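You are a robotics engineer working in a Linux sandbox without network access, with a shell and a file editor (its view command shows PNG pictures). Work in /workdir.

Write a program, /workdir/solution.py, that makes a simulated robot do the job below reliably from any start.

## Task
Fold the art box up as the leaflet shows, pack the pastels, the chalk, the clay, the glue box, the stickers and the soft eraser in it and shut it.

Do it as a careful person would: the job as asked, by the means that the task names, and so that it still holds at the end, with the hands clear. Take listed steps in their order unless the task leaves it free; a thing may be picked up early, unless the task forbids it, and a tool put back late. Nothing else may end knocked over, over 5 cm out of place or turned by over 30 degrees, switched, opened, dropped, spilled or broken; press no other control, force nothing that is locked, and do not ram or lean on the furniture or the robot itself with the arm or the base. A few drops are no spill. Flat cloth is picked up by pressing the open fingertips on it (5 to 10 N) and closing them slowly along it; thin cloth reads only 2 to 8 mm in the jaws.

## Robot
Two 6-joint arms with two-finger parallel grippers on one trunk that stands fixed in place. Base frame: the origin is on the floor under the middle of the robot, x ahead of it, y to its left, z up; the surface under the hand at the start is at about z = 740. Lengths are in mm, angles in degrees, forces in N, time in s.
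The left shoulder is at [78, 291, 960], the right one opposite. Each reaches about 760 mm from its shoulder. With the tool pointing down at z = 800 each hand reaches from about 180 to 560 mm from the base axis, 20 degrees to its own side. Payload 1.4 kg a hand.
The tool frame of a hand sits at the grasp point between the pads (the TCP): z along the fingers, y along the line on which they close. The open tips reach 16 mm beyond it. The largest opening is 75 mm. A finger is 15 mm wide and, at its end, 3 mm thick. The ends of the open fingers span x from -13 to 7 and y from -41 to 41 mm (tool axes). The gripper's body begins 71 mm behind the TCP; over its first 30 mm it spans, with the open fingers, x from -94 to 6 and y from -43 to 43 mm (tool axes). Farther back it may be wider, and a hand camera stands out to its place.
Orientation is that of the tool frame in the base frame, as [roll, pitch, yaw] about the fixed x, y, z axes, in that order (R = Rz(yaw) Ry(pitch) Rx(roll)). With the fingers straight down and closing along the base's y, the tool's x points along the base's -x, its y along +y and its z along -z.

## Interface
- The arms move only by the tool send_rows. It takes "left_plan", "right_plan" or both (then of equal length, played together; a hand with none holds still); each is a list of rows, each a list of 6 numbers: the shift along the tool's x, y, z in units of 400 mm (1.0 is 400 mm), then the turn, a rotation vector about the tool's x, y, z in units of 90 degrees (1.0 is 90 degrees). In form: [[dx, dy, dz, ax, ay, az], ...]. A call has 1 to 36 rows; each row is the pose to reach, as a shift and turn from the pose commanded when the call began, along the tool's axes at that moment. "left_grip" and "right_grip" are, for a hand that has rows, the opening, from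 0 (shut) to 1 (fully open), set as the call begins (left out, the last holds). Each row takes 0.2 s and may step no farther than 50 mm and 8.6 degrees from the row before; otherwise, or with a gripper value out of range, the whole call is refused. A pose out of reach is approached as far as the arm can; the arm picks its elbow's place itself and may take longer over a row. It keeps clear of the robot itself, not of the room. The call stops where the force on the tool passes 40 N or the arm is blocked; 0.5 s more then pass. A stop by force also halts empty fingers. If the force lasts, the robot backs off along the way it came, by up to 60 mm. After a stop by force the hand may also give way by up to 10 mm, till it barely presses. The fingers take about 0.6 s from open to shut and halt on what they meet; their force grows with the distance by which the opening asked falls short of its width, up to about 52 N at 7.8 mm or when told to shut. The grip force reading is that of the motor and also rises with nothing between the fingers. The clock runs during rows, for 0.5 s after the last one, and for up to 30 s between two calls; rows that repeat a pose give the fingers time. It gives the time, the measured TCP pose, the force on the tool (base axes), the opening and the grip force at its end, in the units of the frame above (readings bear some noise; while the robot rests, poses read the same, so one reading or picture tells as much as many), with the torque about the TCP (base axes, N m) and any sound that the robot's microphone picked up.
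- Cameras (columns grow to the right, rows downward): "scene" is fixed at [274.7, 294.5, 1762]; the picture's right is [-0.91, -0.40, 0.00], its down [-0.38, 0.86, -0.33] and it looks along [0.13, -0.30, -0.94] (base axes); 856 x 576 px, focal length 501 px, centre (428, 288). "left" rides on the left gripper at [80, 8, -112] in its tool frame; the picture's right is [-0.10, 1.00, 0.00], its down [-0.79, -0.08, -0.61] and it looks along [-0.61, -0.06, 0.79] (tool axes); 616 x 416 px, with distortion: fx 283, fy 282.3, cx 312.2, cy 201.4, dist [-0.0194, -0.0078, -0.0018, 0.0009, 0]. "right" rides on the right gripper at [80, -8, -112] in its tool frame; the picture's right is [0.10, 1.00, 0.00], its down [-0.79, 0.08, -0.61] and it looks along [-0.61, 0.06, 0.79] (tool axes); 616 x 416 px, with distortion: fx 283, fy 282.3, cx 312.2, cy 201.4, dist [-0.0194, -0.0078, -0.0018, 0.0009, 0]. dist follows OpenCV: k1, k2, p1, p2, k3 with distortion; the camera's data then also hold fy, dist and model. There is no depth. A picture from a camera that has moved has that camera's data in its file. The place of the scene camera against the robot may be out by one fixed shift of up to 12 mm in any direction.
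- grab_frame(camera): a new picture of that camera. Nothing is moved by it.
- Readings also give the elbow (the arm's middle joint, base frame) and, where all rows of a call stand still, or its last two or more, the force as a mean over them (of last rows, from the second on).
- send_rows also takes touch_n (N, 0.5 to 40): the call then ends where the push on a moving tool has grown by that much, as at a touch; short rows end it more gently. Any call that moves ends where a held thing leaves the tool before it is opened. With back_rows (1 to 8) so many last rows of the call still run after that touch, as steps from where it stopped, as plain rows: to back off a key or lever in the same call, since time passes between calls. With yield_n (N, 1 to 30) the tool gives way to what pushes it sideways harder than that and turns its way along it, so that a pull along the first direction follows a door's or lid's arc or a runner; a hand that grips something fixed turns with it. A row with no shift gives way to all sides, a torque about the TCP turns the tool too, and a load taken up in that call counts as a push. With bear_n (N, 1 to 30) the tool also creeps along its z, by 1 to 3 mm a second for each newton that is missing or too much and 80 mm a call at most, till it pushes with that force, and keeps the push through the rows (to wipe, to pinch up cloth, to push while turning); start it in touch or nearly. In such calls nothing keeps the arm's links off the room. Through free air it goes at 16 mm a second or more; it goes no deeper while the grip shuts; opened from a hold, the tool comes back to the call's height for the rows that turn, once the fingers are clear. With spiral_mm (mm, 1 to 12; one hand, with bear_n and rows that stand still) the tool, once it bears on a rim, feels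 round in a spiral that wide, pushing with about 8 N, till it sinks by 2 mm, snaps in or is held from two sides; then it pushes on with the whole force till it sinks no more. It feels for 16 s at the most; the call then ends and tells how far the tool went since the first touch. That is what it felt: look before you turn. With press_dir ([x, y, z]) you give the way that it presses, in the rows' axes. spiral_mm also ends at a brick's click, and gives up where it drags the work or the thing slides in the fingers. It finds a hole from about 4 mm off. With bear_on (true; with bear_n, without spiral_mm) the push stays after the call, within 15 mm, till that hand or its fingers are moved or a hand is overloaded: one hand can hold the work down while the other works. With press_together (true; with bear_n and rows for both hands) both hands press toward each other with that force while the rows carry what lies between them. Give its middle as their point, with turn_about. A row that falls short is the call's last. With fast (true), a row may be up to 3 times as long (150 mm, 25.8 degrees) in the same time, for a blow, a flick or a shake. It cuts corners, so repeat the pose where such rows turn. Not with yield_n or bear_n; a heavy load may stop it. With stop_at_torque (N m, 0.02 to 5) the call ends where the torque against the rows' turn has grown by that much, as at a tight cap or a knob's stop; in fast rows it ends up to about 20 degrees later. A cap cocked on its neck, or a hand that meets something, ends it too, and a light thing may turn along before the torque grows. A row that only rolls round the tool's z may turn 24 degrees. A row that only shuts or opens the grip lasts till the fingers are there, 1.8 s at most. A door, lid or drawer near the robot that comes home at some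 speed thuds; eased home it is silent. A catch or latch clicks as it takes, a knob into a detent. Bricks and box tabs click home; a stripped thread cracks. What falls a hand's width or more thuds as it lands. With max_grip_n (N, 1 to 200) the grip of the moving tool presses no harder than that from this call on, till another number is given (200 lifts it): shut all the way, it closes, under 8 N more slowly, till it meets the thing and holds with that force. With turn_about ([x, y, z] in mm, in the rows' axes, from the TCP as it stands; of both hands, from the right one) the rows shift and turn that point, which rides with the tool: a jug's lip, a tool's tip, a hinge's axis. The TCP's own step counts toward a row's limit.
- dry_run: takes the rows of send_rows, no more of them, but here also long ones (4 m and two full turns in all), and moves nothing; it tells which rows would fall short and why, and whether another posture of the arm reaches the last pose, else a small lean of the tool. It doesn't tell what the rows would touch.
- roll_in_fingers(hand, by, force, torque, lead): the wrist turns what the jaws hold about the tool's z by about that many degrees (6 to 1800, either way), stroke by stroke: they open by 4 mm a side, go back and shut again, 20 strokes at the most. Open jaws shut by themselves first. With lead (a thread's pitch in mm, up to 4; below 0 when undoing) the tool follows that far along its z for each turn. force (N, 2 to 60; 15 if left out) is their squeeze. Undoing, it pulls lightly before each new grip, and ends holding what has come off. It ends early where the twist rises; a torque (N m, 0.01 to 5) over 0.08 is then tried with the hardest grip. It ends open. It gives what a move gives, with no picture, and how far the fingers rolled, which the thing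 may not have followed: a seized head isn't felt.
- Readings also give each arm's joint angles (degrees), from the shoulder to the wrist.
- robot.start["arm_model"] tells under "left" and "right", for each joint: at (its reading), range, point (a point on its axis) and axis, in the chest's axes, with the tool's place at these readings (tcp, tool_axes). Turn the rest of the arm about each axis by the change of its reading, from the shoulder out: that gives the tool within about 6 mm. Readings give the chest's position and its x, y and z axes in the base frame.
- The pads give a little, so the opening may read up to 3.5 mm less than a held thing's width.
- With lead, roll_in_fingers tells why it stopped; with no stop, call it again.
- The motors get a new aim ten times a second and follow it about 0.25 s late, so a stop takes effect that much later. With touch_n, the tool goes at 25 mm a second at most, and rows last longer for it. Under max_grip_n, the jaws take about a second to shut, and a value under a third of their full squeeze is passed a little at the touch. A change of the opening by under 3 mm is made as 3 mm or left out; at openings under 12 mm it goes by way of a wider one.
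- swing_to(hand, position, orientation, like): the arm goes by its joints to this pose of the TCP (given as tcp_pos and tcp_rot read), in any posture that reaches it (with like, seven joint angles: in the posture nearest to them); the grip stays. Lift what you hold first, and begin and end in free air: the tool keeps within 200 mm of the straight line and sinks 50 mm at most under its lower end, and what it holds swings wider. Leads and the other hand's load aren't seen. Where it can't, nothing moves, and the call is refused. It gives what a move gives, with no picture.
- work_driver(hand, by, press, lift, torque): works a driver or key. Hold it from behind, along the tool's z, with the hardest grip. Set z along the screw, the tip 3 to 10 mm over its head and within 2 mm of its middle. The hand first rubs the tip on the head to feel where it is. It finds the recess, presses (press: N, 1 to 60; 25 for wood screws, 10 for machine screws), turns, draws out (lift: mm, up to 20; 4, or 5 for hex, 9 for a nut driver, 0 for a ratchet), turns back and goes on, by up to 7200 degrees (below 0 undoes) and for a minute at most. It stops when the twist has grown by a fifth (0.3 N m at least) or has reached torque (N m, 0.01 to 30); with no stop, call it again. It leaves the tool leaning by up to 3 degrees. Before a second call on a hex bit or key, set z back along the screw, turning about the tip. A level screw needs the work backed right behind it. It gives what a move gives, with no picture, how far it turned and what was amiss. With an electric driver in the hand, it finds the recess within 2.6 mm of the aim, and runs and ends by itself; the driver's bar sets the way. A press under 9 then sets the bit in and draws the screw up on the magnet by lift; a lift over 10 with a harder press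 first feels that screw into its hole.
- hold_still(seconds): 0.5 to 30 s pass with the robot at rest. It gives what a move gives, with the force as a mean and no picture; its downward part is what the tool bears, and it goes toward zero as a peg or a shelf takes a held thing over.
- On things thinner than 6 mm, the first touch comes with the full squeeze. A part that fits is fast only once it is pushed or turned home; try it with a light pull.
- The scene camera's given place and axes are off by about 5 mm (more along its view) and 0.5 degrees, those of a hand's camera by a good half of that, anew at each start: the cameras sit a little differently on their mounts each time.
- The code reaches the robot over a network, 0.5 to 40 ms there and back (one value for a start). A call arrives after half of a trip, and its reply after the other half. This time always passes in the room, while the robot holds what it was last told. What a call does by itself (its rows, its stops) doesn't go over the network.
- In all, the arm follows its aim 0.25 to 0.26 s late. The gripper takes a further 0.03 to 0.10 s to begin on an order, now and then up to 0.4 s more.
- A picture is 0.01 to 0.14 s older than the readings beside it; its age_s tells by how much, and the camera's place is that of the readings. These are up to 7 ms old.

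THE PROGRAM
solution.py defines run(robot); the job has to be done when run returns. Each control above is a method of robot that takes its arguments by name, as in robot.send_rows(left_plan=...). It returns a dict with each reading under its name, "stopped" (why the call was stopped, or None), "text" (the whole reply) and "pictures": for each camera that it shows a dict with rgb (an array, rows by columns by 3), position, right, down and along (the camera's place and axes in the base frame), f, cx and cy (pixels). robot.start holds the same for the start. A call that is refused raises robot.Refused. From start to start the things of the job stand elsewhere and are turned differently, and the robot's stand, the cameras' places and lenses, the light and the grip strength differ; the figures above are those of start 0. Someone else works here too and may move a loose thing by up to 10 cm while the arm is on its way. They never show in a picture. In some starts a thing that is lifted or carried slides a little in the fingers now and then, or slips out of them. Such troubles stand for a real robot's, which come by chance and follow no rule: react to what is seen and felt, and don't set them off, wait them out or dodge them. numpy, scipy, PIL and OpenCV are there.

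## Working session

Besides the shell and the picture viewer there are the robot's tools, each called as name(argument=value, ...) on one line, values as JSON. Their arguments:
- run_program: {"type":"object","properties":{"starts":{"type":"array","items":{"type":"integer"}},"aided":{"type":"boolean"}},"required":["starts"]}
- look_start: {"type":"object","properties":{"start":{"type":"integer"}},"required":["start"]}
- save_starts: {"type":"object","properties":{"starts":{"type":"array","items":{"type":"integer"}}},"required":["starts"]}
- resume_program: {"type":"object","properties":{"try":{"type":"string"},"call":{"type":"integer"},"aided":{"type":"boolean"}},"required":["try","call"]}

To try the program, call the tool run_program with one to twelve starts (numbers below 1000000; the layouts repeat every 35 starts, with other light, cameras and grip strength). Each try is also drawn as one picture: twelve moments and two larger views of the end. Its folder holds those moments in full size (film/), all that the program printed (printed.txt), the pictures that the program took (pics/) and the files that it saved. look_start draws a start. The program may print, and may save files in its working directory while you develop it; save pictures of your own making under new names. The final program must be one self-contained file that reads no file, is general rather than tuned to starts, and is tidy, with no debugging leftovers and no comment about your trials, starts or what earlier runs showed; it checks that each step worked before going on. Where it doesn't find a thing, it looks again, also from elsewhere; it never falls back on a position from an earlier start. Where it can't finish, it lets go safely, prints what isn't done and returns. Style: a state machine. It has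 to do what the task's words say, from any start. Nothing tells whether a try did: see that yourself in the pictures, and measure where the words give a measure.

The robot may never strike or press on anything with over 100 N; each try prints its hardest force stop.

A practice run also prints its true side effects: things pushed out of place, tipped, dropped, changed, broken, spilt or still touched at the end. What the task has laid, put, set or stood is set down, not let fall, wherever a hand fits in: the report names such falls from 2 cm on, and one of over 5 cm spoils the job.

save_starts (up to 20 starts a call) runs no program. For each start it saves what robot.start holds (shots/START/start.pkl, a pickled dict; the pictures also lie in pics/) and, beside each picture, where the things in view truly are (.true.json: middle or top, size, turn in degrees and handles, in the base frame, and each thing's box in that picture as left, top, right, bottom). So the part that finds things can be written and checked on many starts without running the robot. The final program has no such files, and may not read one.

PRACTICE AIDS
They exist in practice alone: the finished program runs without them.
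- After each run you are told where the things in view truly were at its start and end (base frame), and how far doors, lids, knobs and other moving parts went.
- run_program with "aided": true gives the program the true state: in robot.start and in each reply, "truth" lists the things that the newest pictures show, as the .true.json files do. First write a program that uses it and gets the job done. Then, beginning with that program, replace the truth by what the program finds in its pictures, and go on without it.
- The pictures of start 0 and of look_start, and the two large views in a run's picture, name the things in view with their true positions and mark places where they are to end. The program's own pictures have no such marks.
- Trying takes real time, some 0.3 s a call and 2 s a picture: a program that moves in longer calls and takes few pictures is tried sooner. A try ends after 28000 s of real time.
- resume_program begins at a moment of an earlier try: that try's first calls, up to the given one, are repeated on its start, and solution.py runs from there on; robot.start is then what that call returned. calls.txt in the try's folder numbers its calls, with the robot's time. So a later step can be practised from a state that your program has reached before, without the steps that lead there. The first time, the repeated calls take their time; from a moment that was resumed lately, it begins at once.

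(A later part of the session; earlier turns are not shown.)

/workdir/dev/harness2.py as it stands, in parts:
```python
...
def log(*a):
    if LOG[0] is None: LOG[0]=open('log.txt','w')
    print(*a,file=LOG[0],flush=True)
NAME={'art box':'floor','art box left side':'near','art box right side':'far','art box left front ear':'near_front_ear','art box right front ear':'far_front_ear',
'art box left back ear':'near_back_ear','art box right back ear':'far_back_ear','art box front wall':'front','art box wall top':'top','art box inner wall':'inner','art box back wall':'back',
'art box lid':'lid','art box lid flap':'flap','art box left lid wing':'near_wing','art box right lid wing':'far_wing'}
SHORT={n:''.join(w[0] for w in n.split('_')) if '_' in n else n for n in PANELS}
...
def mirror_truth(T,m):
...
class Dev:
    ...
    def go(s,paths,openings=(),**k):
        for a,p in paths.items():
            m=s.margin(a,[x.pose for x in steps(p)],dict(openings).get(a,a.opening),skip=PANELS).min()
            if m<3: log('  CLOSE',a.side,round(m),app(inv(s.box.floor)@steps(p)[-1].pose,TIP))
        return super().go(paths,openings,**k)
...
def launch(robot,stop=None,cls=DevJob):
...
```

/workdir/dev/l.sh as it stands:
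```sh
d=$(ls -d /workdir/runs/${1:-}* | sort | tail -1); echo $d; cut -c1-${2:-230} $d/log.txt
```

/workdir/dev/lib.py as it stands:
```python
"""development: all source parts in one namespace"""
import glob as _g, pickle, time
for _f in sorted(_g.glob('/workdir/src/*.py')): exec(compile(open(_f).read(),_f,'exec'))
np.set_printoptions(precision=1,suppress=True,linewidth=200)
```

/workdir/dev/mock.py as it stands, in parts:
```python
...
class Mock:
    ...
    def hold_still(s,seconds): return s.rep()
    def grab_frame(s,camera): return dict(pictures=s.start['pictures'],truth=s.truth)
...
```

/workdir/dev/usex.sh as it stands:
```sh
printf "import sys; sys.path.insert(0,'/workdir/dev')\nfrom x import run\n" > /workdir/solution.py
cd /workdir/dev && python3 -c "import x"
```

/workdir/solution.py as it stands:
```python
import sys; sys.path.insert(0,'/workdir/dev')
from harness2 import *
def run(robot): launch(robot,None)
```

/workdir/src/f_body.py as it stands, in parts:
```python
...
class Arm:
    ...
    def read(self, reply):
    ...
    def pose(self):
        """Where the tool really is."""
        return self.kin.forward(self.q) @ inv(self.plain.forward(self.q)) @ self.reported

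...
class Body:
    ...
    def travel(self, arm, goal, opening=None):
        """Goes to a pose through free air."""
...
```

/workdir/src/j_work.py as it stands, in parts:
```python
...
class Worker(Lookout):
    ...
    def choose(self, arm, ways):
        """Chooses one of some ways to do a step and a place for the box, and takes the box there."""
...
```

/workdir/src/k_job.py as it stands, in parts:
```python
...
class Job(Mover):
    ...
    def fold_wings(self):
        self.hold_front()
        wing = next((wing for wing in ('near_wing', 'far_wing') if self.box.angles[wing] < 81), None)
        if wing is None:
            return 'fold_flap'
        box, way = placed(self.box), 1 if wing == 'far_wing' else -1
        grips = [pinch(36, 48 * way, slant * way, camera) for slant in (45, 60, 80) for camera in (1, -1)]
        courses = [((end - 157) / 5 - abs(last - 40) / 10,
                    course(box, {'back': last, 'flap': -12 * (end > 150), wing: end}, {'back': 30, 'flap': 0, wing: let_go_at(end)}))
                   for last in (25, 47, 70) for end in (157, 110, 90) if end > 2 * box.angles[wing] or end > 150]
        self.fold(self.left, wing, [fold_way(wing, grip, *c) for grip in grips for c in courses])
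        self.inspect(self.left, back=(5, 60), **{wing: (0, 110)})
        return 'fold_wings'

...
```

run_program(starts=[1,12], aided=true)

```text
start 1: the program ran to its end; ended at 576 s after 290 calls; force stops 0; side effects: art box front is still touched; art box inner is still touched; picture: runs/052_start1/film.png
truly, at the start (base frame, mm): art box middle [451.0, -93.0, 741.0], turned -18.0 degrees; pastels middle [402.0, 380.0, 748.0], turned -176.0 degrees; art box inside top [452.0, -92.0, 743.0], turned -18.0 degrees; chalk middle [520.0, 353.0, 750.0], turned -43.0 degrees; clay middle [404.0, 477.0, 749.0], turned 125.0 degrees; glue box middle [311.0, -371.0, 750.0], turned -176.0 degrees; stickers middle [406.0, -365.0, 750.0], turned 68.0 degrees; soft eraser middle [561.0, -368.0, 748.0], turned -144.0 degrees; art box left front ear middle [294.0, -160.0, 741.0], turned to -0.0 degrees (shut 90.0, open 0.0); art box left side middle [329.0, -53.0, 741.0], turned to 0.0 degrees (shut 90.0, open 0.0); art box front wall middle [416.0, -201.0, 741.0], turned to -0.0 degrees (shut 90.0, open 0.0); art box wall top middle [406.0, -229.0, 741.0], turned to -0.0 degrees (shut 90.0, open 0.0); art box inner wall middle [397.0, -257.0, 741.0], turned to -0.0 degrees (shut 90.0, open 0.0); art box left back ear middle [365.0, 54.0, 741.0], turned to 0.0 degrees (shut 90.0, open 0.0); art box back wall middle [486.0, 14.0, 741.0], turned to -0.0 degrees (shut 90.0, open 0.0); art box right front ear middle [537.0, -240.0, 741.0], turned to -0.0 degrees (shut 90.0, open 0.0)
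truly, at the end (base frame, mm): art box middle [469.0, -87.0, 741.0], turned 34.0 degrees; pastels middle [402.0, 380.0, 748.0], turned -176.0 degrees; art box inside top [468.0, -86.0, 743.0], turned 34.0 degrees; chalk middle [520.0, 353.0, 750.0], turned -43.0 degrees; clay middle [404.0, 477.0, 749.0], turned 125.0 degrees; glue box middle [311.0, -371.0, 750.0], turned -176.0 degrees; stickers middle [406.0, -365.0, 750.0], turned 68.0 degrees; soft eraser middle [561.0, -368.0, 748.0], turned -144.0 degrees; art box inner wall middle [514.0, -154.0, 769.0], turned to 94.3 degrees (shut 90.0, open 0.0); art box front wall middle [517.0, -159.0, 768.0], turned to 89.9 degrees (shut 90.0, open 0.0); art box wall top middle [515.0, -156.0, 795.0], turned to 86.3 degrees (shut 90.0, open 0.0); art box left front ear middle [455.0, -197.0, 768.0], turned to 89.6 degrees (shut 90.0, open 0.0); art box right front ear middle [576.0, -116.0, 768.0], turned to 89.6 degrees (shut 90.0, open 0.0); art box right lid wing middle [440.0, 137.0, 820.0], turned to 79.9 degrees (shut 90.0, open 0.0); art box lid middle [354.0, 85.0, 800.0], turned to -0.5 degrees (shut 90.0, open 0.0); art box left side middle [384.0, -144.0, 768.0], turned to 89.3 degrees (shut 90.0, open 0.0)
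truly, parts that move: art box left front ear turns from 90 (shut) to 0 (open) degrees: -0 at the start, -75.7 to 157.2 on the way, 89.6 at the end; art box left side turns from 90 (shut) to 0 (open) degrees: 0 at the start, 0 to 160.5 on the way, 89.3 at the end; art box front wall turns from 90 (shut) to 0 (open) degrees: -0 at the start, -0 to 90.5 on the way, 89.9 at the end; art box wall top turns from 90 (shut) to 0 (open) degrees: -0 at the start, -0 to 97.4 on the way, 86.3 at the end; art box inner wall turns from 90 (shut) to 0 (open) degrees: -0 at the start, -0 to 120.4 on the way, 94.3 at the end; art box left back ear turns from 90 (shut) to 0 (open) degrees: 0 at the start, -75.6 to 172 on the way, 89.3 at the end; art box back wall turns from 90 (shut) to 0 (open) degrees: -0 at the start, -0.1 to 41.5 on the way, 41.5 at the end; art box right front ear turns from 90 (shut) to 0 (open) degrees: -0 at the start, -68.8 to 153.4 on the way, 89.6 at the end

start 12: the program ran to its end; ended at 558 s after 286 calls; force stops 0; side effects: art box front is still touched; art box inner is still touched; picture: runs/052_start12/film.png
truly, at the start (base frame, mm): art box middle [472.0, -49.0, 741.0], turned 26.0 degrees; pastels middle [367.0, 434.0, 748.0], turned 89.0 degrees; art box inside top [471.0, -48.0, 743.0], turned 26.0 degrees; chalk middle [509.0, 328.0, 750.0], turned -125.0 degrees; clay middle [672.0, 400.0, 749.0], turned 109.0 degrees; glue box middle [669.0, -236.0, 750.0], turned -176.0 degrees; stickers middle [702.0, -348.0, 750.0], turned 87.0 degrees; soft eraser middle [531.0, -335.0, 748.0], turned 107.0 degrees; art box left front ear middle [406.0, -206.0, 741.0], turned to -0.0 degrees (shut 90.0, open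 0.0); art box left side middle [357.0, -105.0, 741.0], turned to 0.0 degrees (shut 90.0, open 0.0); art box front wall middle [521.0, -151.0, 741.0], turned to -0.0 degrees (shut 90.0, open 0.0); art box left back ear middle [308.0, -4.0, 741.0], turned to 0.0 degrees (shut 90.0, open 0.0); art box wall top middle [534.0, -178.0, 741.0], turned to -0.0 degrees (shut 90.0, open 0.0); art box inner wall middle [547.0, -205.0, 741.0], turned to -0.0 degrees (shut 90.0, open 0.0); art box back wall middle [423.0, 53.0, 741.0], turned to -0.0 degrees (shut 90.0, open 0.0); art box left lid wing middle [268.0, 102.0, 741.0], turned to 0.0 degrees (shut 90.0, open 0.0)
truly, at the end (base frame, mm): art box middle [399.0, -133.0, 741.0], turned 11.0 degrees; pastels middle [367.0, 434.0, 748.0], turned 89.0 degrees; art box inside top [398.0, -131.0, 743.0], turned 11.0 degrees; chalk middle [509.0, 328.0, 750.0], turned -125.0 degrees; clay middle [672.0, 400.0, 749.0], turned 109.0 degrees; glue box middle [669.0, -236.0, 750.0], turned -176.0 degrees; stickers middle [702.0, -348.0, 750.0], turned 87.0 degrees; soft eraser middle [531.0, -335.0, 748.0], turned 107.0 degrees; art box inner wall middle [413.0, -212.0, 770.0], turned to 100.5 degrees (shut 90.0, open 0.0); art box front wall middle [414.0, -218.0, 768.0], turned to 89.7 degrees (shut 90.0, open 0.0); art box wall top middle [414.0, -215.0, 795.0], turned to 79.9 degrees (shut 90.0, open 0.0); art box right front ear middle [485.0, -201.0, 768.0], turned to 89.6 degrees (shut 90.0, open 0.0); art box left side middle [299.0, -151.0, 768.0], turned to 89.8 degrees (shut 90.0, open 0.0); art box lid flap middle [344.0, 160.0, 851.0], turned to 1.1 degrees (shut 90.0, open 0.0); art box right side middle [499.0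, -114.0, 768.0], turned to 89.5 degrees (shut 90.0, open 0.0); art box right lid wing middle [468.0, 85.0, 820.0], turned to 57.5 degrees (shut 90.0, open 0.0)
truly, parts that move: art box left front ear turns from 90 (shut) to 0 (open) degrees: -0 at the start, -77.8 to 157 on the way, 89.6 at the end; art box left side turns from 90 (shut) to 0 (open) degrees: 0 at the start, 0 to 161 on the way, 89.8 at the end; art box front wall turns from 90 (shut) to 0 (open) degrees: -0 at the start, -0 to 90.5 on the way, 89.7 at the end; art box left back ear turns from 90 (shut) to 0 (open) degrees: 0 at the start, -77.7 to 172 on the way, 89.9 at the end; art box wall top turns from 90 (shut) to 0 (open) degrees: -0 at the start, -0 to 94.5 on the way, 79.9 at the end; art box inner wall turns from 90 (shut) to 0 (open) degrees: -0 at the start, -0 to 120.4 on the way, 100.5 at the end; art box back wall turns from 90 (shut) to 0 (open) degrees: -0 at the start, -2.1 to 27.5 on the way, 26.7 at the end; art box left lid wing turns from 90 (shut) to 0 (open) degrees: 0 at the start, 0 to 155 on the way, 83.8 at the end
```

```bash
cd /workdir; sh dev/l.sh 052_start1 200 >/dev/null; tail -45 runs/052_start1/log.txt | cut -c1-220; echo; tail -32 runs/052_start12/log.txt | cut -c1-220
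```

```text
  bent: l tip [-50.  136.3 203.5] err [-1.5  5.9  0.6] [ 0.9  0.3 -0.3] F [-3.  3. -3.] w 2.0
SNAP 13 back 0.83 [471. -85.] 3 err [ 0.  -0.1 -0.1] tilt 0 back=27?
  evidence [[76.0, 103.0]]
== fold_wings at call 200, 383 s, cpu 1.4
plan -2 (array([495., -80.]), 2)
SNAP 14 back 0.86 [494. -83.] 2 err [0.1 0.7 0. ] tilt 0 back=26
  grip: l tip [-134.2  250.1   81.1] err [-1.1  0.7 -1.5] [-0.4  0.2  0. ] F [ 0.1 -0.1 -0.1] w 2.0
  bent: l tip [-83.7 237.  111.5] err [ 1.1 -0.8  3.6] [-0.2 -1.5 -0.7] F [-1.9  1.   0. ] w 2.0
SNAP 15 back near_wing 0.83 [494. -84.] 3 err [ 0.2 -0.  -0.1] tilt 0 back=28? nw=54
  evidence [[82.0, 106.0], [72.0, 88.0]]
== fold_wings at call 217, 416 s, cpu 8.6
plan 1
  grip: l tip [-118.   234.9  110.7] err [0.3 0.  0.3] [-0.2  0.1 -0. ] F [-1.1 -0.  -0.3] w 2.0
  bent: l tip [-83.3 237.8 109.8] err [1.5 0.1 2. ] [-0.2 -0.9 -0.7] F [-1.7  0.4 -0.1] w 2.0
SNAP 16 back near_wing 0.83 [495. -84.] 3 err [ 0.5 -0.  -0.1] tilt 0 back=27? nw=58
  evidence [[56.0, 72.0], [38.0, 47.0]]
== fold_wings at call 229, 447 s, cpu 11.4
plan -2 (array([470., -80.]), 26)
SNAP 17 back 0.83 [471. -83.] 26 err [1.1 0.4 0. ] tilt 0 back=26
  grip: l tip [-116.7  235.7  110.2] err [-0.3  0.1  0.3] [-0.5 -0.   0.2] F [-0.1  1.3 -0. ] w 2.0
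  bent: l tip [-63.3 201.2 143. ] err [ 0.7  0.4 -0.1] [-0.8 -1.3 -1.4] F [-0.5  0.7  0.3] w 2.0
SNAP 18 back near_wing 0.82 [470. -83.] 26 err [ 0.3  0.4 -0.2] tilt 0 back=27? nw=81
  evidence [[69.0, 87.0], [46.0, 58.0]]
== fold_wings at call 246, 488 s, cpu 15.6
plan 4
  grip: l tip [-102.8  232.5  116.5] err [0.1 0.2 0.8] [-0.3  0.1  0.1] F [0.1 0.6 0.6] w 2.0
  bent: l tip [-63.  201.9 142.8] err [ 1.   1.1 -0.4] [-0.7 -1.3 -1.3] F [-2.7  1.3 -1.2] w 2.0
SNAP 19 back near_wing 0.79 [471. -83.] 27 err [1.9 0.5 0.1] tilt 0 back=28? nw=85
  evidence [[58.0, 76.0], [43.0, 51.0]]
== fold_wings at call 258, 514 s, cpu 11.8
plan 2
  grip: l tip [133.9 249.   85.5] err [0.8 0.5 1. ] [-0.2 -0.2  0.1] F [-0.1  1.2  0.9] w 2.0
  bent: l tip [ 83.8 188.2 157.2] err [-1.   1.8  0.6] [-0.3  1.2  0.8] F [1.1 0.6 1. ] w 2.0
SNAP 20 back far_wing 0.81 [471. -84.] 27 err [1.3 0.4 0. ] tilt 0 back=28? fw=55
  evidence [[72.0, 90.0], [73.0, 96.0]]
== fold_wings at call 270, 542 s, cpu 7.2
plan 0 (array([470., -80.]), 34)
SNAP 21 back 0.83 [470. -83.] 34 err [ 0.2  0.1 -0.1] tilt 0 back=26
  grip: l tip [117.1 235.2 111.6] err [-0.6  0.3  1.1] [-0.3  0.2 -0. ] F [0.6 0.8 0.8] w 2.0
  bent: l tip [ 64.3 202.9 141.4] err [ 0.3  2.1 -1.7] [-0.3  0.9  0.8] F [-0.9  0.   0.1] w 2.0
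SNAP 22 back far_wing 0.81 [469. -82.] 34 err [ 0.9  0.4 -0.1] tilt 0 back=27? fw=79
  evidence [[68.0, 86.0], [63.0, 83.0]]
                                          ^^^^^^^^^^^^^^^^^^^^^
lib.Trouble: loop


  bent: l tip [-86.5 188.5 156.2] err [-1.7  2.1 -0.4] [ 0.2 -0.3 -0.8] F [-2.2  1.2 -1. ] w 2.1
SNAP 15 back near_wing 0.77 [397. -61.] -14 err [-0.1 -0.2  0. ] tilt 0 top=85/80 inner=94/100 back=27? nw=57
  evidence [[77.0, 114.0], [67.0, 85.0]]
== fold_wings at call 225, 435 s, cpu 8.6
plan -4 (array([ 420., -105.]), 10)
SNAP 16 back 0.83 [ 421. -109.] 10 err [0.1 0.7 0.1] tilt 0 top=85/80 inner=94/100 back=26
  grip: l tip [-117.9  235.2  110.1] err [-1.2  0.3 -0.6] [-0.4  0.1 -0. ] F [-0.6  0.4 -0.7] w 1.9
  bent: l tip [-61.5 244.8  90. ] err [ 2.4 -1.3  0.1] [-0.7 -1.4 -0.3] F [-0.7  0.8 -0.5] w 1.9
SNAP 17 back near_wing 0.80 [ 422. -110.] 10 err [ 0.  -0.6  0.1] tilt 0 top=85/80 inner=94/100 back=28? nw=80
  evidence [[87.0, 117.0], [51.0, 61.0]]
== fold_wings at call 242, 476 s, cpu 16.3
plan 2
  grip: l tip [-103.7  233.3  117.3] err [-0.3  1.7  0.7] [-0.1  0.1  0. ] F [-0.2  0.4  0.8] w 1.9
  bent: l tip [-61.9 246.6  90.8] err [2.1 0.5 0.9] [-0.4 -1.4 -0.5] F [-0.4  0.3  1. ] w 1.9
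SNAP 18 back near_wing 0.80 [ 422. -111.] 9 err [-0.3 -0.8 -0.1] tilt 0 top=85/80 inner=94/100 back=26? nw=84?
  evidence [[86.0, 116.0], [47.0, 58.0]]
== fold_wings at call 254, 505 s, cpu 14.6
plan -2 (array([ 395., -130.]), 10)
SNAP 19 back 0.84 [ 398. -131.] 10 err [-0.1  0.1 -0.1] tilt 0 top=85/80 inner=94/100 back=26?
  grip: l tip [132.6 252.6  79.9] err [-0.5  2.  -0.4] [-0.1  0.5  0.2] F [ 0.5  0.  -1.4] w 2.1
  bent: l tip [ 84.1 189.3 155.3] err [-0.7  2.9 -1.3] [-0.3  1.1  1.1] F [ 0.2  1.6 -0.5] w 2.1
SNAP 20 back far_wing 0.79 [ 399. -133.] 10 err [ 1.1 -0.4  0.2] tilt 0 top=84/80 inner=93/100 back=28? fw=55
  evidence [[88.0, 118.0], [53.0, 70.0]]
== fold_wings at call 271, 535 s, cpu 6.8
plan 2
  grip: l tip [117.6 233.8 113. ] err [-0.4 -1.2  2.7] [-0.4 -0.2  0.2] F [0.4 0.5 1.4] w 2.1
  bent: l tip [ 83.5 186.6 155.9] err [-1.3  0.2 -0.7] [-0.4  1.3  0.9] F [ 1.4 -1.   0.1] w 2.1
SNAP 21 back far_wing 0.80 [ 401. -133.] 11 err [ 2.  -0.1  0.8] tilt 0 top=84/80 inner=93/100 back=27? fw=57
  evidence [[88.0, 117.0], [52.0, 69.0]]
                                          ^^^^^^^^^^^^^^^^^^^^^
lib.Trouble: loop
```

```bash
cd /workdir; ls -lt --time-style=full-iso runs/052_start1 | awk '{print $7,$9}' | grep -v snap | head -40; grep "^==" runs/052_start1/log.txt | cut -c1-100; nproc; free -m
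```

```text
 
08:20:00.393613887 film
08:19:16.169612271 log.txt
08:19:15.953432829 pics
08:17:39.921608753 k2_fold_wings_541.90.pkl
08:16:17.489605740 k2_fold_wings_514.00.pkl
08:15:00.805602938 k2_fold_wings_487.60.pkl
08:13:01.545598579 k2_fold_wings_446.60.pkl
08:11:40.829595629 k2_fold_wings_416.30.pkl
08:10:04.913592123 k2_fold_wings_383.10.pkl
08:08:27.705588570 k2_raise_lid_350.60.pkl
08:08:27.681588569 k2_back_ears_350.60.pkl
08:07:24.609586264 k2_back_ears_328.30.pkl
08:06:30.697584294 k2_back_ears_308.60.pkl
08:06:00.345583184 k2_lock_front_294.50.pkl
08:05:34.781582250 k2_roll_front_279.50.pkl
08:04:55.285580806 k2_raise_front_259.00.pkl
08:04:55.261580806 k2_front_ears_259.00.pkl
08:04:01.637578846 k2_front_ears_235.00.pkl
08:03:19.105577291 k2_front_ears_217.10.pkl
08:02:26.249575359 k2_front_ears_194.30.pkl
08:02:26.225575358 k2_raise_sides_194.30.pkl
08:01:52.733574134 k2_raise_sides_176.40.pkl
08:00:44.953571657 k2_raise_sides_138.60.pkl
08:00:16.153570604 k2_carry_blank_123.40.pkl
07:59:05.037568005 k2_hook_side_77.70.pkl
07:59:00.533567841 k2_plan_work_77.70.pkl
07:59:00.493567839 views.pkl
07:57:15.622066857 printed.txt
07:57:15.366038342 solution.py
00:00:00.000000000 calls.txt
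00:00:00.000000000 film.png
== plan_work at call 48, 78 s, cpu 21.2
== hook_side at call 48, 78 s, cpu 4.5
== carry_blank at call 64, 123 s, cpu 0.3
== raise_sides at call 72, 139 s, cpu 0.4
== raise_sides at call 84, 176 s, cpu 0.5
== raise_sides at call 92, 194 s, cpu 0.4
== front_ears at call 92, 194 s, cpu 0.0
== front_ears at call 105, 217 s, cpu 0.5
== front_ears at call 117, 235 s, cpu 0.5
== front_ears at call 129, 259 s, cpu 0.5
== raise_front at call 129, 259 s, cpu 0.0
== roll_front at call 139, 280 s, cpu 0.4
== lock_front at call 148, 294 s, cpu 0.1
== back_ears at call 155, 309 s, cpu 0.1
== back_ears at call 165, 328 s, cpu 0.5
== back_ears at call 179, 351 s, cpu 0.8
== raise_lid at call 179, 351 s, cpu 0.0
== fold_wings at call 200, 383 s, cpu 1.4
== fold_wings at call 217, 416 s, cpu 8.6
== fold_wings at call 229, 447 s, cpu 11.4
== fold_wings at call 246, 488 s, cpu 15.6
== fold_wings at call 258, 514 s, cpu 11.8
== fold_wings at call 270, 542 s, cpu 7.2
2
               total        used        free      shared  buff/cache   available
Mem:            3984         330        3209          13         676        3654
Swap:              0           0           0
```

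```bash
cd /workdir; cut -c1-200 runs/051*/log.txt | head -40; ls runs | tail -12; grep -n "wing" runs/052_start12/printed.txt | head
```

```text
resume /workdir/runs/046_start1/k2_fold_wings_444.90.pkl 444.9
plan 1 (array([ 420., -155.]), 10)
SNAP 0 back 0.84 [ 419. -156.] 10 err [1.3 0.4 0.2] tilt 0 top=85/81 inner=95/100 back=28
   true nw=148.4 flap=0.5 lid=-0.2 [418.0, -160.0, 741.0] 10.0 0
  at 156: l tip [-63.1 246.4  87.6] err [ 1.1 -0.8 -0.7] [-0.7 -1.3 -0.6] F [0.2 0.3 0.5] w 2.0
   true nw=153.7 flap=0.5 lid=-0.3 [418.0, -161.0, 741.0] 11.0 0
  at 161: l tip [-60.7 248.   84.7] err [ 2.3 -0.3 -0.9] [-0.8 -2.2 -1.1] F [-2.5  0.4  1.4] w 2.0
   true nw=157.6 flap=-7.2 lid=-0.3 [418.0, -160.0, 742.0] 10.0 0
  CLOSE left 0 [-62.2 249.6  82.9]
  at 166: l tip [-58.4 250.9  79.6] err [ 3.8  1.3 -3.3] [-1.6 -4.5 -2.5] F [-2.5  1.9  1.7] w 2.0
   true nw=159.8 flap=-16.0 lid=1.3 [418.0, -160.0, 742.0] 10.0 0
   true nw=95.4 flap=-2.9 lid=1.3 [418.0, -161.0, 741.0] 10.0 0
   true nw=89.2 flap=-2.9 lid=-0.6 [418.0, -161.0, 741.0] 10.0 0
   true nw=89.2 flap=-2.9 lid=-0.6 [418.0, -161.0, 741.0] 10.0 0
   true nw=89.2 flap=-2.9 lid=-0.6 [418.0, -161.0, 741.0] 10.0 0
   true nw=88.9 flap=-2.9 lid=-0.6 [418.0, -161.0, 741.0] 10.0 0
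   true nw=88.9 flap=-2.9 lid=-0.6 [418.0, -161.0, 741.0] 10.0 0
   true nw=88.9 [418.0, -161.0, 741.0] 10.0 0
   true nw=88.9 flap=-2.9 [418.0, -161.0, 741.0] 10.0 0
TROUBLE fold_wings done
               ~~~~~~~~~~~~~~~~^^
  File "/workdir/src/k_job.py", line 180, in fold_wings
    self.fold(self.left, wing, [fold_way(wing, grip, *c) for grip in grips for c in courses])
    ~~~~~~~~~^^^^^^^^^^^^^^^^^^^^^^^^^^^^^^^^^^^^^^^^^^^^^^^^^^^^^^^^^^^^^^^^^^^^^^^^^^^^^^^^
  File "/workdir/dev/x.py", line 27, in fold
    raise Trouble('done')
lib.Trouble: done

045_start12
045_start14
045_start30
046_start1
046_start12
047_start12
048_start12
049_start1
050_start1
051_start1
052_start1
052_start12
```

```bash
cd /workdir; python3 - <<'E'
import re
p='src/k_job.py'; s=open(p).read()
s=s.replace("""for last in (25, 47, 70) for end in (157, 110, 90) if end > 2 * box.angles[wing] or end > 150]""","""for last in (25, 47, 70) for end in ((157, 110, 90) if box.angles[wing] < 40 else (157, 152))]""")
s=s.replace("courses = [((end - 157) / 5 - abs(last - 40) / 10,","courses = [(min(end - 157, 0) ** 0 * -8 * (end < 157) + end / 10 - abs(last - 40) / 10,")
s=s.replace("min(end - 157, 0) ** 0 * -8 * (end < 157) + end / 10","end / 10 - 6 * (end < 157)")
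open(p,'w').write(s)
E
cat > dev/x.py <<'E'
from harness2 import *
class X(DevJob):
    k=0
    def truth(s,tag,*names):
        T={t['name']:t for c in ('scene','left') for t in mirror_truth(s.robot.grab_frame(camera=c)['truth'],s.mirror)}
        log('   true',tag,' '.join(f"{SHORT[NAME[n]]}={t['now']:.1f}" for n,t in T.items() if 'now' in t and n in NAME and NAME[n] in names), T.get('art box',{}).get('centre'),T.get('art box',{}).get('yaw'),T.get('art box',{}).get('tilt'))
    def fold(self, arm, panel, ways):
        way = self.choose(arm, ways)
        grip = inv(way.states[1][panel]) @ way.path[1].pose
        states = [box.but(self.box.floor @ box.floor) for box in way.states[1:-1]]
        def both(states): return {arm: [box[panel] @ grip for box in states], self.right: [box.floor @ self.hold for box in states]}
        entry = self.box[panel] @ grip
        self.travel(arm, entry @ pose([0, 0, -FOLD_ENTRY]), FOLD_OPENING)
        self.go({arm: entry}, wait=1)
        self.go(both(states[:1]), {arm: 0}, wait=3, max_grip_n=200)
        t=lambda tag: self.truth(tag,panel,'back','flap','lid')
        end=states[12].angles[panel]
        self.go(both(states[1:13]), wait=1); t(f'max {end}')
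        if end>140:
            self.k+=1
            if self.k!=2: self.robot.hold_still(seconds=5); t('dwelt')
        self.go(both(states[13:]), wait=1); t('back')
        self.box = states[-1]
        self.grip(arm, 12, 2); t('12')
        self.grip(arm, 25, 1)
        self.go({arm: arm.goal @ pose([0, 0, -FOLD_ENTRY])}); t('out')
def run(robot): launch(robot,None,X)
E
sh dev/usex.sh; grep -n "ends\|courses" src/k_job.py; ls runs/046_start1/*.pkl | grep k2; sed -n 205,209p runs/046_start1/calls.txt | cut -c1-100;  sed -n 221,225p runs/046_start1/calls.txt | cut -c1-100
```

```text
165:        courses = [(-abs(flap) / 10, course(box.but(tilted(box.floor, 14), back=-3), dict(back=92, flap=flap), dict(back=30, flap=0), box.floor))
167:        self.fold(self.left, 'flap', [fold_way('flap', grip, *c) for grip in FLAP_GRIPS for c in courses])
178:        courses = [(end / 10 - 6 * (end < 157) - abs(last - 40) / 10,
181:        self.fold(self.left, wing, [fold_way(wing, grip, *c) for grip in grips for c in courses])
187:        courses = [((end - 150) / 3 + last / 10, course(placed(self.box), dict(back=last, flap=end), dict(back=30, flap=let_go_at(end))))
189:        self.fold(self.left, 'flap', [fold_way('flap', grip, *c) for grip in FLAP_GRIPS for c in courses])
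runs/046_start1/k2_back_ears_333.60.pkl
runs/046_start1/k2_back_ears_355.40.pkl
runs/046_start1/k2_back_ears_378.40.pkl
runs/046_start1/k2_carry_blank_140.40.pkl
runs/046_start1/k2_fold_flap_517.40.pkl
runs/046_start1/k2_fold_wings_406.60.pkl
runs/046_start1/k2_fold_wings_444.90.pkl
runs/046_start1/k2_fold_wings_486.10.pkl
runs/046_start1/k2_fold_wings_517.40.pkl
runs/046_start1/k2_front_ears_212.60.pkl
runs/046_start1/k2_front_ears_234.00.pkl
runs/046_start1/k2_front_ears_252.00.pkl
runs/046_start1/k2_front_ears_274.90.pkl
runs/046_start1/k2_hook_side_84.90.pkl
runs/046_start1/k2_lock_front_316.90.pkl
runs/046_start1/k2_pack_557.40.pkl
runs/046_start1/k2_plan_work_84.90.pkl
runs/046_start1/k2_raise_front_274.90.pkl
runs/046_start1/k2_raise_lid_378.40.pkl
runs/046_start1/k2_raise_sides_156.20.pkl
runs/046_start1/k2_raise_sides_194.70.pkl
runs/046_start1/k2_raise_sides_212.60.pkl
runs/046_start1/k2_roll_front_301.20.pkl
205 403.2 s grab_frame
206 403.3 s grab_frame
207 406.6 s send_rows
208 406.6 s grab_frame
209 406.7 s grab_frame
221 441.4 s send_rows
222 442.4 s send_rows
223 444.9 s send_rows
224 445.0 s grab_frame
225 445.1 s grab_frame
```

resume_program(try="046_start1", call=223, aided=true)

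```text
start 1: the program ran to its end; ended at 859 s after 293 calls; force stops 0; side effects: art box lid is still touched; picture: runs/053_start1/film.png
truly, at the start (base frame, mm): art box middle [451.0, -93.0, 741.0], turned -18.0 degrees; pastels middle [402.0, 380.0, 748.0], turned -176.0 degrees; art box inside top [452.0, -92.0, 743.0], turned -18.0 degrees; chalk middle [520.0, 353.0, 750.0], turned -43.0 degrees; clay middle [404.0, 477.0, 749.0], turned 125.0 degrees; glue box middle [311.0, -371.0, 750.0], turned -176.0 degrees; stickers middle [406.0, -365.0, 750.0], turned 68.0 degrees; soft eraser middle [561.0, -368.0, 748.0], turned -144.0 degrees; art box left front ear middle [294.0, -160.0, 741.0], turned to -0.0 degrees (shut 90.0, open 0.0); art box left side middle [329.0, -53.0, 741.0], turned to 0.0 degrees (shut 90.0, open 0.0); art box front wall middle [416.0, -201.0, 741.0], turned to -0.0 degrees (shut 90.0, open 0.0); art box wall top middle [406.0, -229.0, 741.0], turned to -0.0 degrees (shut 90.0, open 0.0); art box inner wall middle [397.0, -257.0, 741.0], turned to -0.0 degrees (shut 90.0, open 0.0); art box left back ear middle [365.0, 54.0, 741.0], turned to 0.0 degrees (shut 90.0, open 0.0); art box back wall middle [486.0, 14.0, 741.0], turned to -0.0 degrees (shut 90.0, open 0.0); art box right front ear middle [537.0, -240.0, 741.0], turned to -0.0 degrees (shut 90.0, open 0.0)
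truly, at the end (base frame, mm): art box middle [412.0, -125.0, 741.0], turned -7.0 degrees; pastels middle [380.0, -85.0, 751.0], turned 173.0 degrees; art box inside top [412.0, -123.0, 743.0], turned -7.0 degrees; chalk middle [384.0, -81.0, 770.0], turned -6.0 degrees; clay middle [371.0, -149.0, 752.0], turned 173.0 degrees; glue box middle [458.0, -131.0, 753.0], turned -96.0 degrees; stickers middle [456.0, -127.0, 773.0], turned -6.0 degrees; soft eraser middle [374.0, -153.0, 769.0], turned 172.0 degrees; art box lid middle [428.0, 17.0, 864.0], turned to 7.0 degrees (shut 90.0, open 0.0); art box wall top middle [402.0, -208.0, 795.0], turned to 79.5 degrees (shut 90.0, open 0.0); art box left lid wing middle [329.0, 10.0, 874.0], turned to 87.7 degrees (shut 90.0, open 0.0); art box inner wall middle [403.0, -204.0, 770.0], turned to 99.6 degrees (shut 90.0, open 0.0); art box back wall middle [423.0, -26.0, 765.0], turned to 61.0 degrees (shut 90.0, open 0.0); art box front wall middle [402.0, -211.0, 768.0], turned to 89.6 degrees (shut 90.0, open 0.0); art box lid flap middle [429.0, 27.0, 948.0], turned to 87.1 degrees (shut 90.0, open 0.0); art box left back ear middle [350.0, -34.0, 768.0], turned to 90.1 degrees (shut 90.0, open 0.0)
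truly, parts that move: art box left front ear turns from 90 (shut) to 0 (open) degrees: -0 at the start, -75.6 to 157.2 on the way, 89.6 at the end; art box left side turns from 90 (shut) to 0 (open) degrees: 0 at the start, 0 to 160.5 on the way, 89.7 at the end; art box front wall turns from 90 (shut) to 0 (open) degrees: -0 at the start, -0 to 90.5 on the way, 89.6 at the end; art box wall top turns from 90 (shut) to 0 (open) degrees: -0 at the start, -0 to 97.4 on the way, 79.5 at the end; art box inner wall turns from 90 (shut) to 0 (open) degrees: -0 at the start, -0 to 120.4 on the way, 99.6 at the end; art box left back ear turns from 90 (shut) to 0 (open) degrees: 0 at the start, -75.5 to 172 on the way, 90.1 at the end; art box back wall turns from 90 (shut) to 0 (open) degrees: -0 at the start, -2.1 to 90.7 on the way, 61 at the end; art box right front ear turns from 90 (shut) to 0 (open) degrees: -0 at the start, -46.4 to 152.8 on the way, 89.6 at the end
```

```bash
cd /workdir; cut -c1-210 runs/053_start1/log.txt | grep -v "^  at \|^  lifted\|^  put:\|^  found\|evidence"
```

```text
resume /workdir/runs/046_start1/k2_fold_wings_444.90.pkl 444.9
plan 11 (array([445., -80.]), 18)
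SNAP 0 back 0.83 [443. -83.] 18 err [0.6 0.9 0.1] tilt 0 top=85/81 inner=95/100 back=28?
   true max 152.0 nw=150.0 flap=0.5 lid=0.1 [442.0, -88.0, 742.0] 18.0 0
   true dwelt nw=150.1 flap=0.5 lid=0.0 [442.0, -88.0, 742.0] 18.0 0
   true back nw=92.6 flap=0.5 lid=1.3 [443.0, -88.0, 741.0] 18.0 0
   true 12 nw=87.9 flap=0.5 lid=-0.6 [443.0, -88.0, 741.0] 18.0 0
   true out nw=87.9 flap=0.5 [443.0, -88.0, 741.0] 18.0 0
SNAP 1 back near_wing 0.84 [443. -83.] 18 err [ 0.7  0.2 -0.1] tilt 0 top=85/81 inner=95/100 back=27? nw=91/88
== fold_wings at call 248, 503 s, cpu 26.7
plan 16
   true max 110.0 fw=108.2 flap=0.5 lid=3.0 [442.0, -87.0, 741.0] 18.0 0
   true back fw=71.3 flap=0.5 lid=-0.2 [442.0, -87.0, 741.0] 18.0 0
   true 12 fw=63.3 flap=0.5 lid=-0.2 [442.0, -88.0, 741.0] 18.0 0
   true out fw=55.0 flap=0.5 lid=-0.6 [442.0, -88.0, 741.0] 18.0 0
SNAP 2 back far_wing 0.79 [443. -83.] 18 err [ 1.6 -0.1  0.1] tilt 0 top=85/81 inner=95/100 back=30? fw=55?
== fold_wings at call 268, 531 s, cpu 7.4
plan 15 (array([420., -80.]), 34)
SNAP 3 back 0.84 [421. -83.] 34 err [0.4 0.3 0.5] tilt 0 top=85/81 inner=95/100 back=28?
   true max 152.0 fw=151.0 flap=0.5 lid=5.3 [422.0, -87.0, 741.0] 34.0 0
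   true back fw=92.6 flap=0.5 lid=-0.4 [421.0, -88.0, 742.0] 34.0 0
   true 12 fw=86.5 flap=0.5 lid=-0.3 [421.0, -88.0, 741.0] 34.0 0
   true out fw=78.1 flap=0.5 [421.0, -88.0, 741.0] 34.0 0
SNAP 4 back far_wing 0.80 [421. -83.] 34 err [ 1.   0.7 -0.2] tilt 0 top=85/81 inner=95/100 back=28? fw=79
== fold_wings at call 293, 569 s, cpu 13.9
plan 20
   true max 152.0 fw=150.8 flap=0.5 lid=5.2 [422.0, -88.0, 742.0] 34.0 0
   true dwelt fw=150.8 flap=0.5 lid=5.1 [422.0, -88.0, 742.0] 34.0 0
   true back fw=92.5 flap=0.5 lid=0.7 [422.0, -88.0, 742.0] 34.0 0
   true 12 fw=88.9 flap=0.5 lid=-0.4 [422.0, -88.0, 742.0] 34.0 0
   true out fw=88.9 flap=0.5 [422.0, -88.0, 742.0] 34.0 0
SNAP 5 back far_wing 0.81 [422. -84.] 34 err [0.2 0.4 0.2] tilt 0 top=85/81 inner=95/100 back=28? fw=86/89
== fold_wings at call 316, 600 s, cpu 8.9
== fold_flap at call 316, 600 s, cpu 0.0
plan 4 (array([420., -55.]), -6)
SNAP 6 back 0.87 [420. -59.] -5 err [0.4 0.3 0.1] tilt 0 top=85/81 inner=95/100 back=26
   true max 150.0 flap=148.8 lid=-0.6 [421.0, -62.0, 742.0] -6.0 0
   true dwelt flap=148.8 lid=-0.6 [421.0, -62.0, 742.0] -6.0 0
   true back flap=92.2 lid=0.1 [421.0, -62.0, 742.0] -6.0 0
   true 12 flap=87.2 lid=-0.6 [421.0, -62.0, 742.0] -6.0 0
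   true out flap=87.2 lid=-0.6 [421.0, -62.0, 742.0] -6.0 0
SNAP 7 back flap 0.86 [421. -58.] -5 err [0.2 0.4 0.2] tilt 0 top=86/80 inner=95/100 back=18? flap=89?
== pack at call 344, 637 s, cpu 6.6
SNAP 8 look 0.85 [421. -58.] -5 err [0.5 0.2 0.3] tilt 0 top=85/80 inner=95/99
  pick pastels left [1.1 0.5]
  CLOSE left 1 [-34.1  29.5   4.4]
  put pastels [3.1 0.6]
== pack at call 367, 670 s, cpu 0.9
SNAP 9 look 0.86 [421. -59.] -5 err [ 0.2 -0.6  0.1] tilt 0 top=85/80 inner=94/99
  pick chalk left [3.3 2.1]
  CLOSE left -2 [-32.6  32.8  21.4]
  put chalk [1.2 0.9]
== pack at call 386, 699 s, cpu 1.0
SNAP 10 look 0.85 [420. -58.] -5 err [-0.  -0.4  0. ] tilt 0 top=85/80 inner=94/99
  pick clay left [1.9 0.8]
  CLOSE left 1 [-35.2 -34.5   5.9]
  put clay [6.3 1.2]
== pack at call 404, 728 s, cpu 0.8
SNAP 11 look 0.86 [420. -59.] -5 err [-0.3 -0.8  0.1] tilt 0 top=84/80 inner=94/99
  pick glue box right [2.6 0.6]
  CLOSE right 1 [49.7  0.7  4.4]
  put glue box [2.6 0.7]
== pack at call 425, 758 s, cpu 0.6
SNAP 12 look 0.87 [421. -58.] -5 err [0.5 0.7 0.1] tilt 0 top=85/80 inner=94/99
  pick stickers right [1.  0.6]
  route right -1
  CLOSE right -2 [46.4 -0.1 24.3]
  put stickers [2.5 0.6]
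== pack at call 444, 785 s, cpu 1.2
SNAP 13 look 0.85 [421. -58.] -5 err [0.9 0.2 0.1] tilt 0 top=84/80 inner=94/99
  pick soft eraser right [3.6 1.2]
  CLOSE right -2 [-30.1 -33.2  24. ]
  put soft eraser [3.7 0.2]
== pack at call 462, 809 s, cpu 0.6
SNAP 14 look 0.85 [421. -58.] -5 err [0.6 0.2 0.2] tilt 0 top=85/80 inner=94/99
== shut_lid at call 462, 809 s, cpu 0.3
  CLOSE right 3 [  0.  -83.2  18. ]
  front: r tip [  0.1 -82.7  19.9] err [0.1 0.5 1.9] [-0.1 -0.1 -0.1] F [-0.4  0.3  0.3] w 8.4
plan 8
  OFF left [15.5  2.3] call 472 [-15.3  59.7  85.7  44.3  28.7  -5.5] [-13.5  60.7  86.   42.7  29.   -6. ]
SNAP 15 back lid 0.83 [421. -59.] -5 err [ 0.5  1.6 -0.3] tilt 0 top=85/80 inner=94/100 back=87/90 lid=18/14
  raised: l tip [-3.3 91.7 71.1] err [ 1.1  4.5 -0.8] [ 0.4 -0.2  0.3] F [-0.8  3.1  1.1] w 51.0
SNAP 16 back lid 0.82 [421. -69.] -6 err [ 0.7  0.8 -0. ] tilt 0 top=85/80 inner=94/100 back=90 lid=6
  OFF left [25.   3.3] call 484 [ 19.7  44.5 101.3  10.8  53.   41.7] [ 22.4  45.6 100.9  10.4  51.6  42.2]
SNAP 17 lid 0.69 [419. -77.] -6 err [-0.6  1.4 -0.2] tilt 0 fbe=89/96 nbe=90/96 top=86/80 inner=94/100 lid=34/14
  pushed: l tip [ -1.7 102.4  43. ] err [  3.   23.3 -14.3] [3.6 1.1 2.9] F [-0.6  7.8  2.5] w 50.8
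== tuck_flap at call 484, 836 s, cpu 1.1
SNAP 18 lid flap 0.74 [414. -94.] -6 err [ 0.3  1.9 -0.3] tilt 0 top=86/80 inner=94/100 lid=74/8 flap=81?
SNAP 19 lid flap 0.66 [ 413. -102.] -6 err [ 0.1  4.  -0.3] tilt 0 top=86/80 inner=94/100 back=91/79 lid=61/7 flap=80?
SNAP 20 lid flap 0.67 [ 412. -117.] -7 err [-0.2  2.7 -0.3] tilt 0 top=86/80 inner=94/100 back=91/77 lid=77/7 flap=115?
SNAP 21 lid flap 0.69 [ 412. -119.] -7 err [-0.1  1.3 -0.2] tilt 0 top=86/80 inner=94/100 back=91/77 lid=86/7 flap=74?
SNAP 22 lid 0.71 [ 412. -119.] -6 err [ 0.1  1.7 -0. ] tilt 0 top=86/80 inner=94/100 back=90/76 lid=83/7
SNAP 23 lid 0.74 [ 412. -119.] -6 err [-0.1  1.8 -0. ] tilt 0 top=86/80 inner=94/100 back=90/76 lid=73/7
SNAP 24 lid 0.83 [ 412. -123.] -7 err [ 0.3 -2.1 -0.1] tilt 0 front=92/90 top=86/80 inner=94/100 back=89/61 lid=89/7 flap=90/87
== None at call 513, 859 s, cpu 1.8
```

```bash
cd /workdir; cat dev/show.py; cd dev; python3 show.py r053_start1 15 18 2>&1 | tail -3
```

```text
import sys,glob,cv2,numpy as np,os
d=sorted(glob.glob('/workdir/runs/*'),key=lambda p:int(os.path.basename(p).split('_')[0]))[-1]
a=sys.argv[1:]
if a and not a[0].isdigit(): d=sorted(glob.glob('/workdir/runs/'+a[0][1:]+'*'))[0]; a=a[1:]
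f=sorted(glob.glob(d+'/snap_*.png'))
if a: f=[f[int(i)] for i in a]
ims=[cv2.imread(x) for x in f]
if ims:
    w=max(i.shape[1] for i in ims); per=max(1,1900//w); ims=[np.pad(i,((0,0),(0,w-i.shape[1]),(0,0))) for i in ims]
    while len(ims)%per: ims.append(ims[0]*0)
    m=np.vstack([np.hstack(ims[i:i+per]) for i in range(0,len(ims),per)]); s=min(1,1500/m.shape[1],1600/m.shape[0])
    cv2.imwrite('/tmp/a.png',cv2.resize(m,None,fx=s,fy=s,interpolation=cv2.INTER_AREA))
if not a: print(open(d+'/log.txt').read())
```

```bash
cd /workdir/dev; python3 show.py r053_start1 14 15 16 17 2>&1 | tail -3
```

```text
(no output)
```

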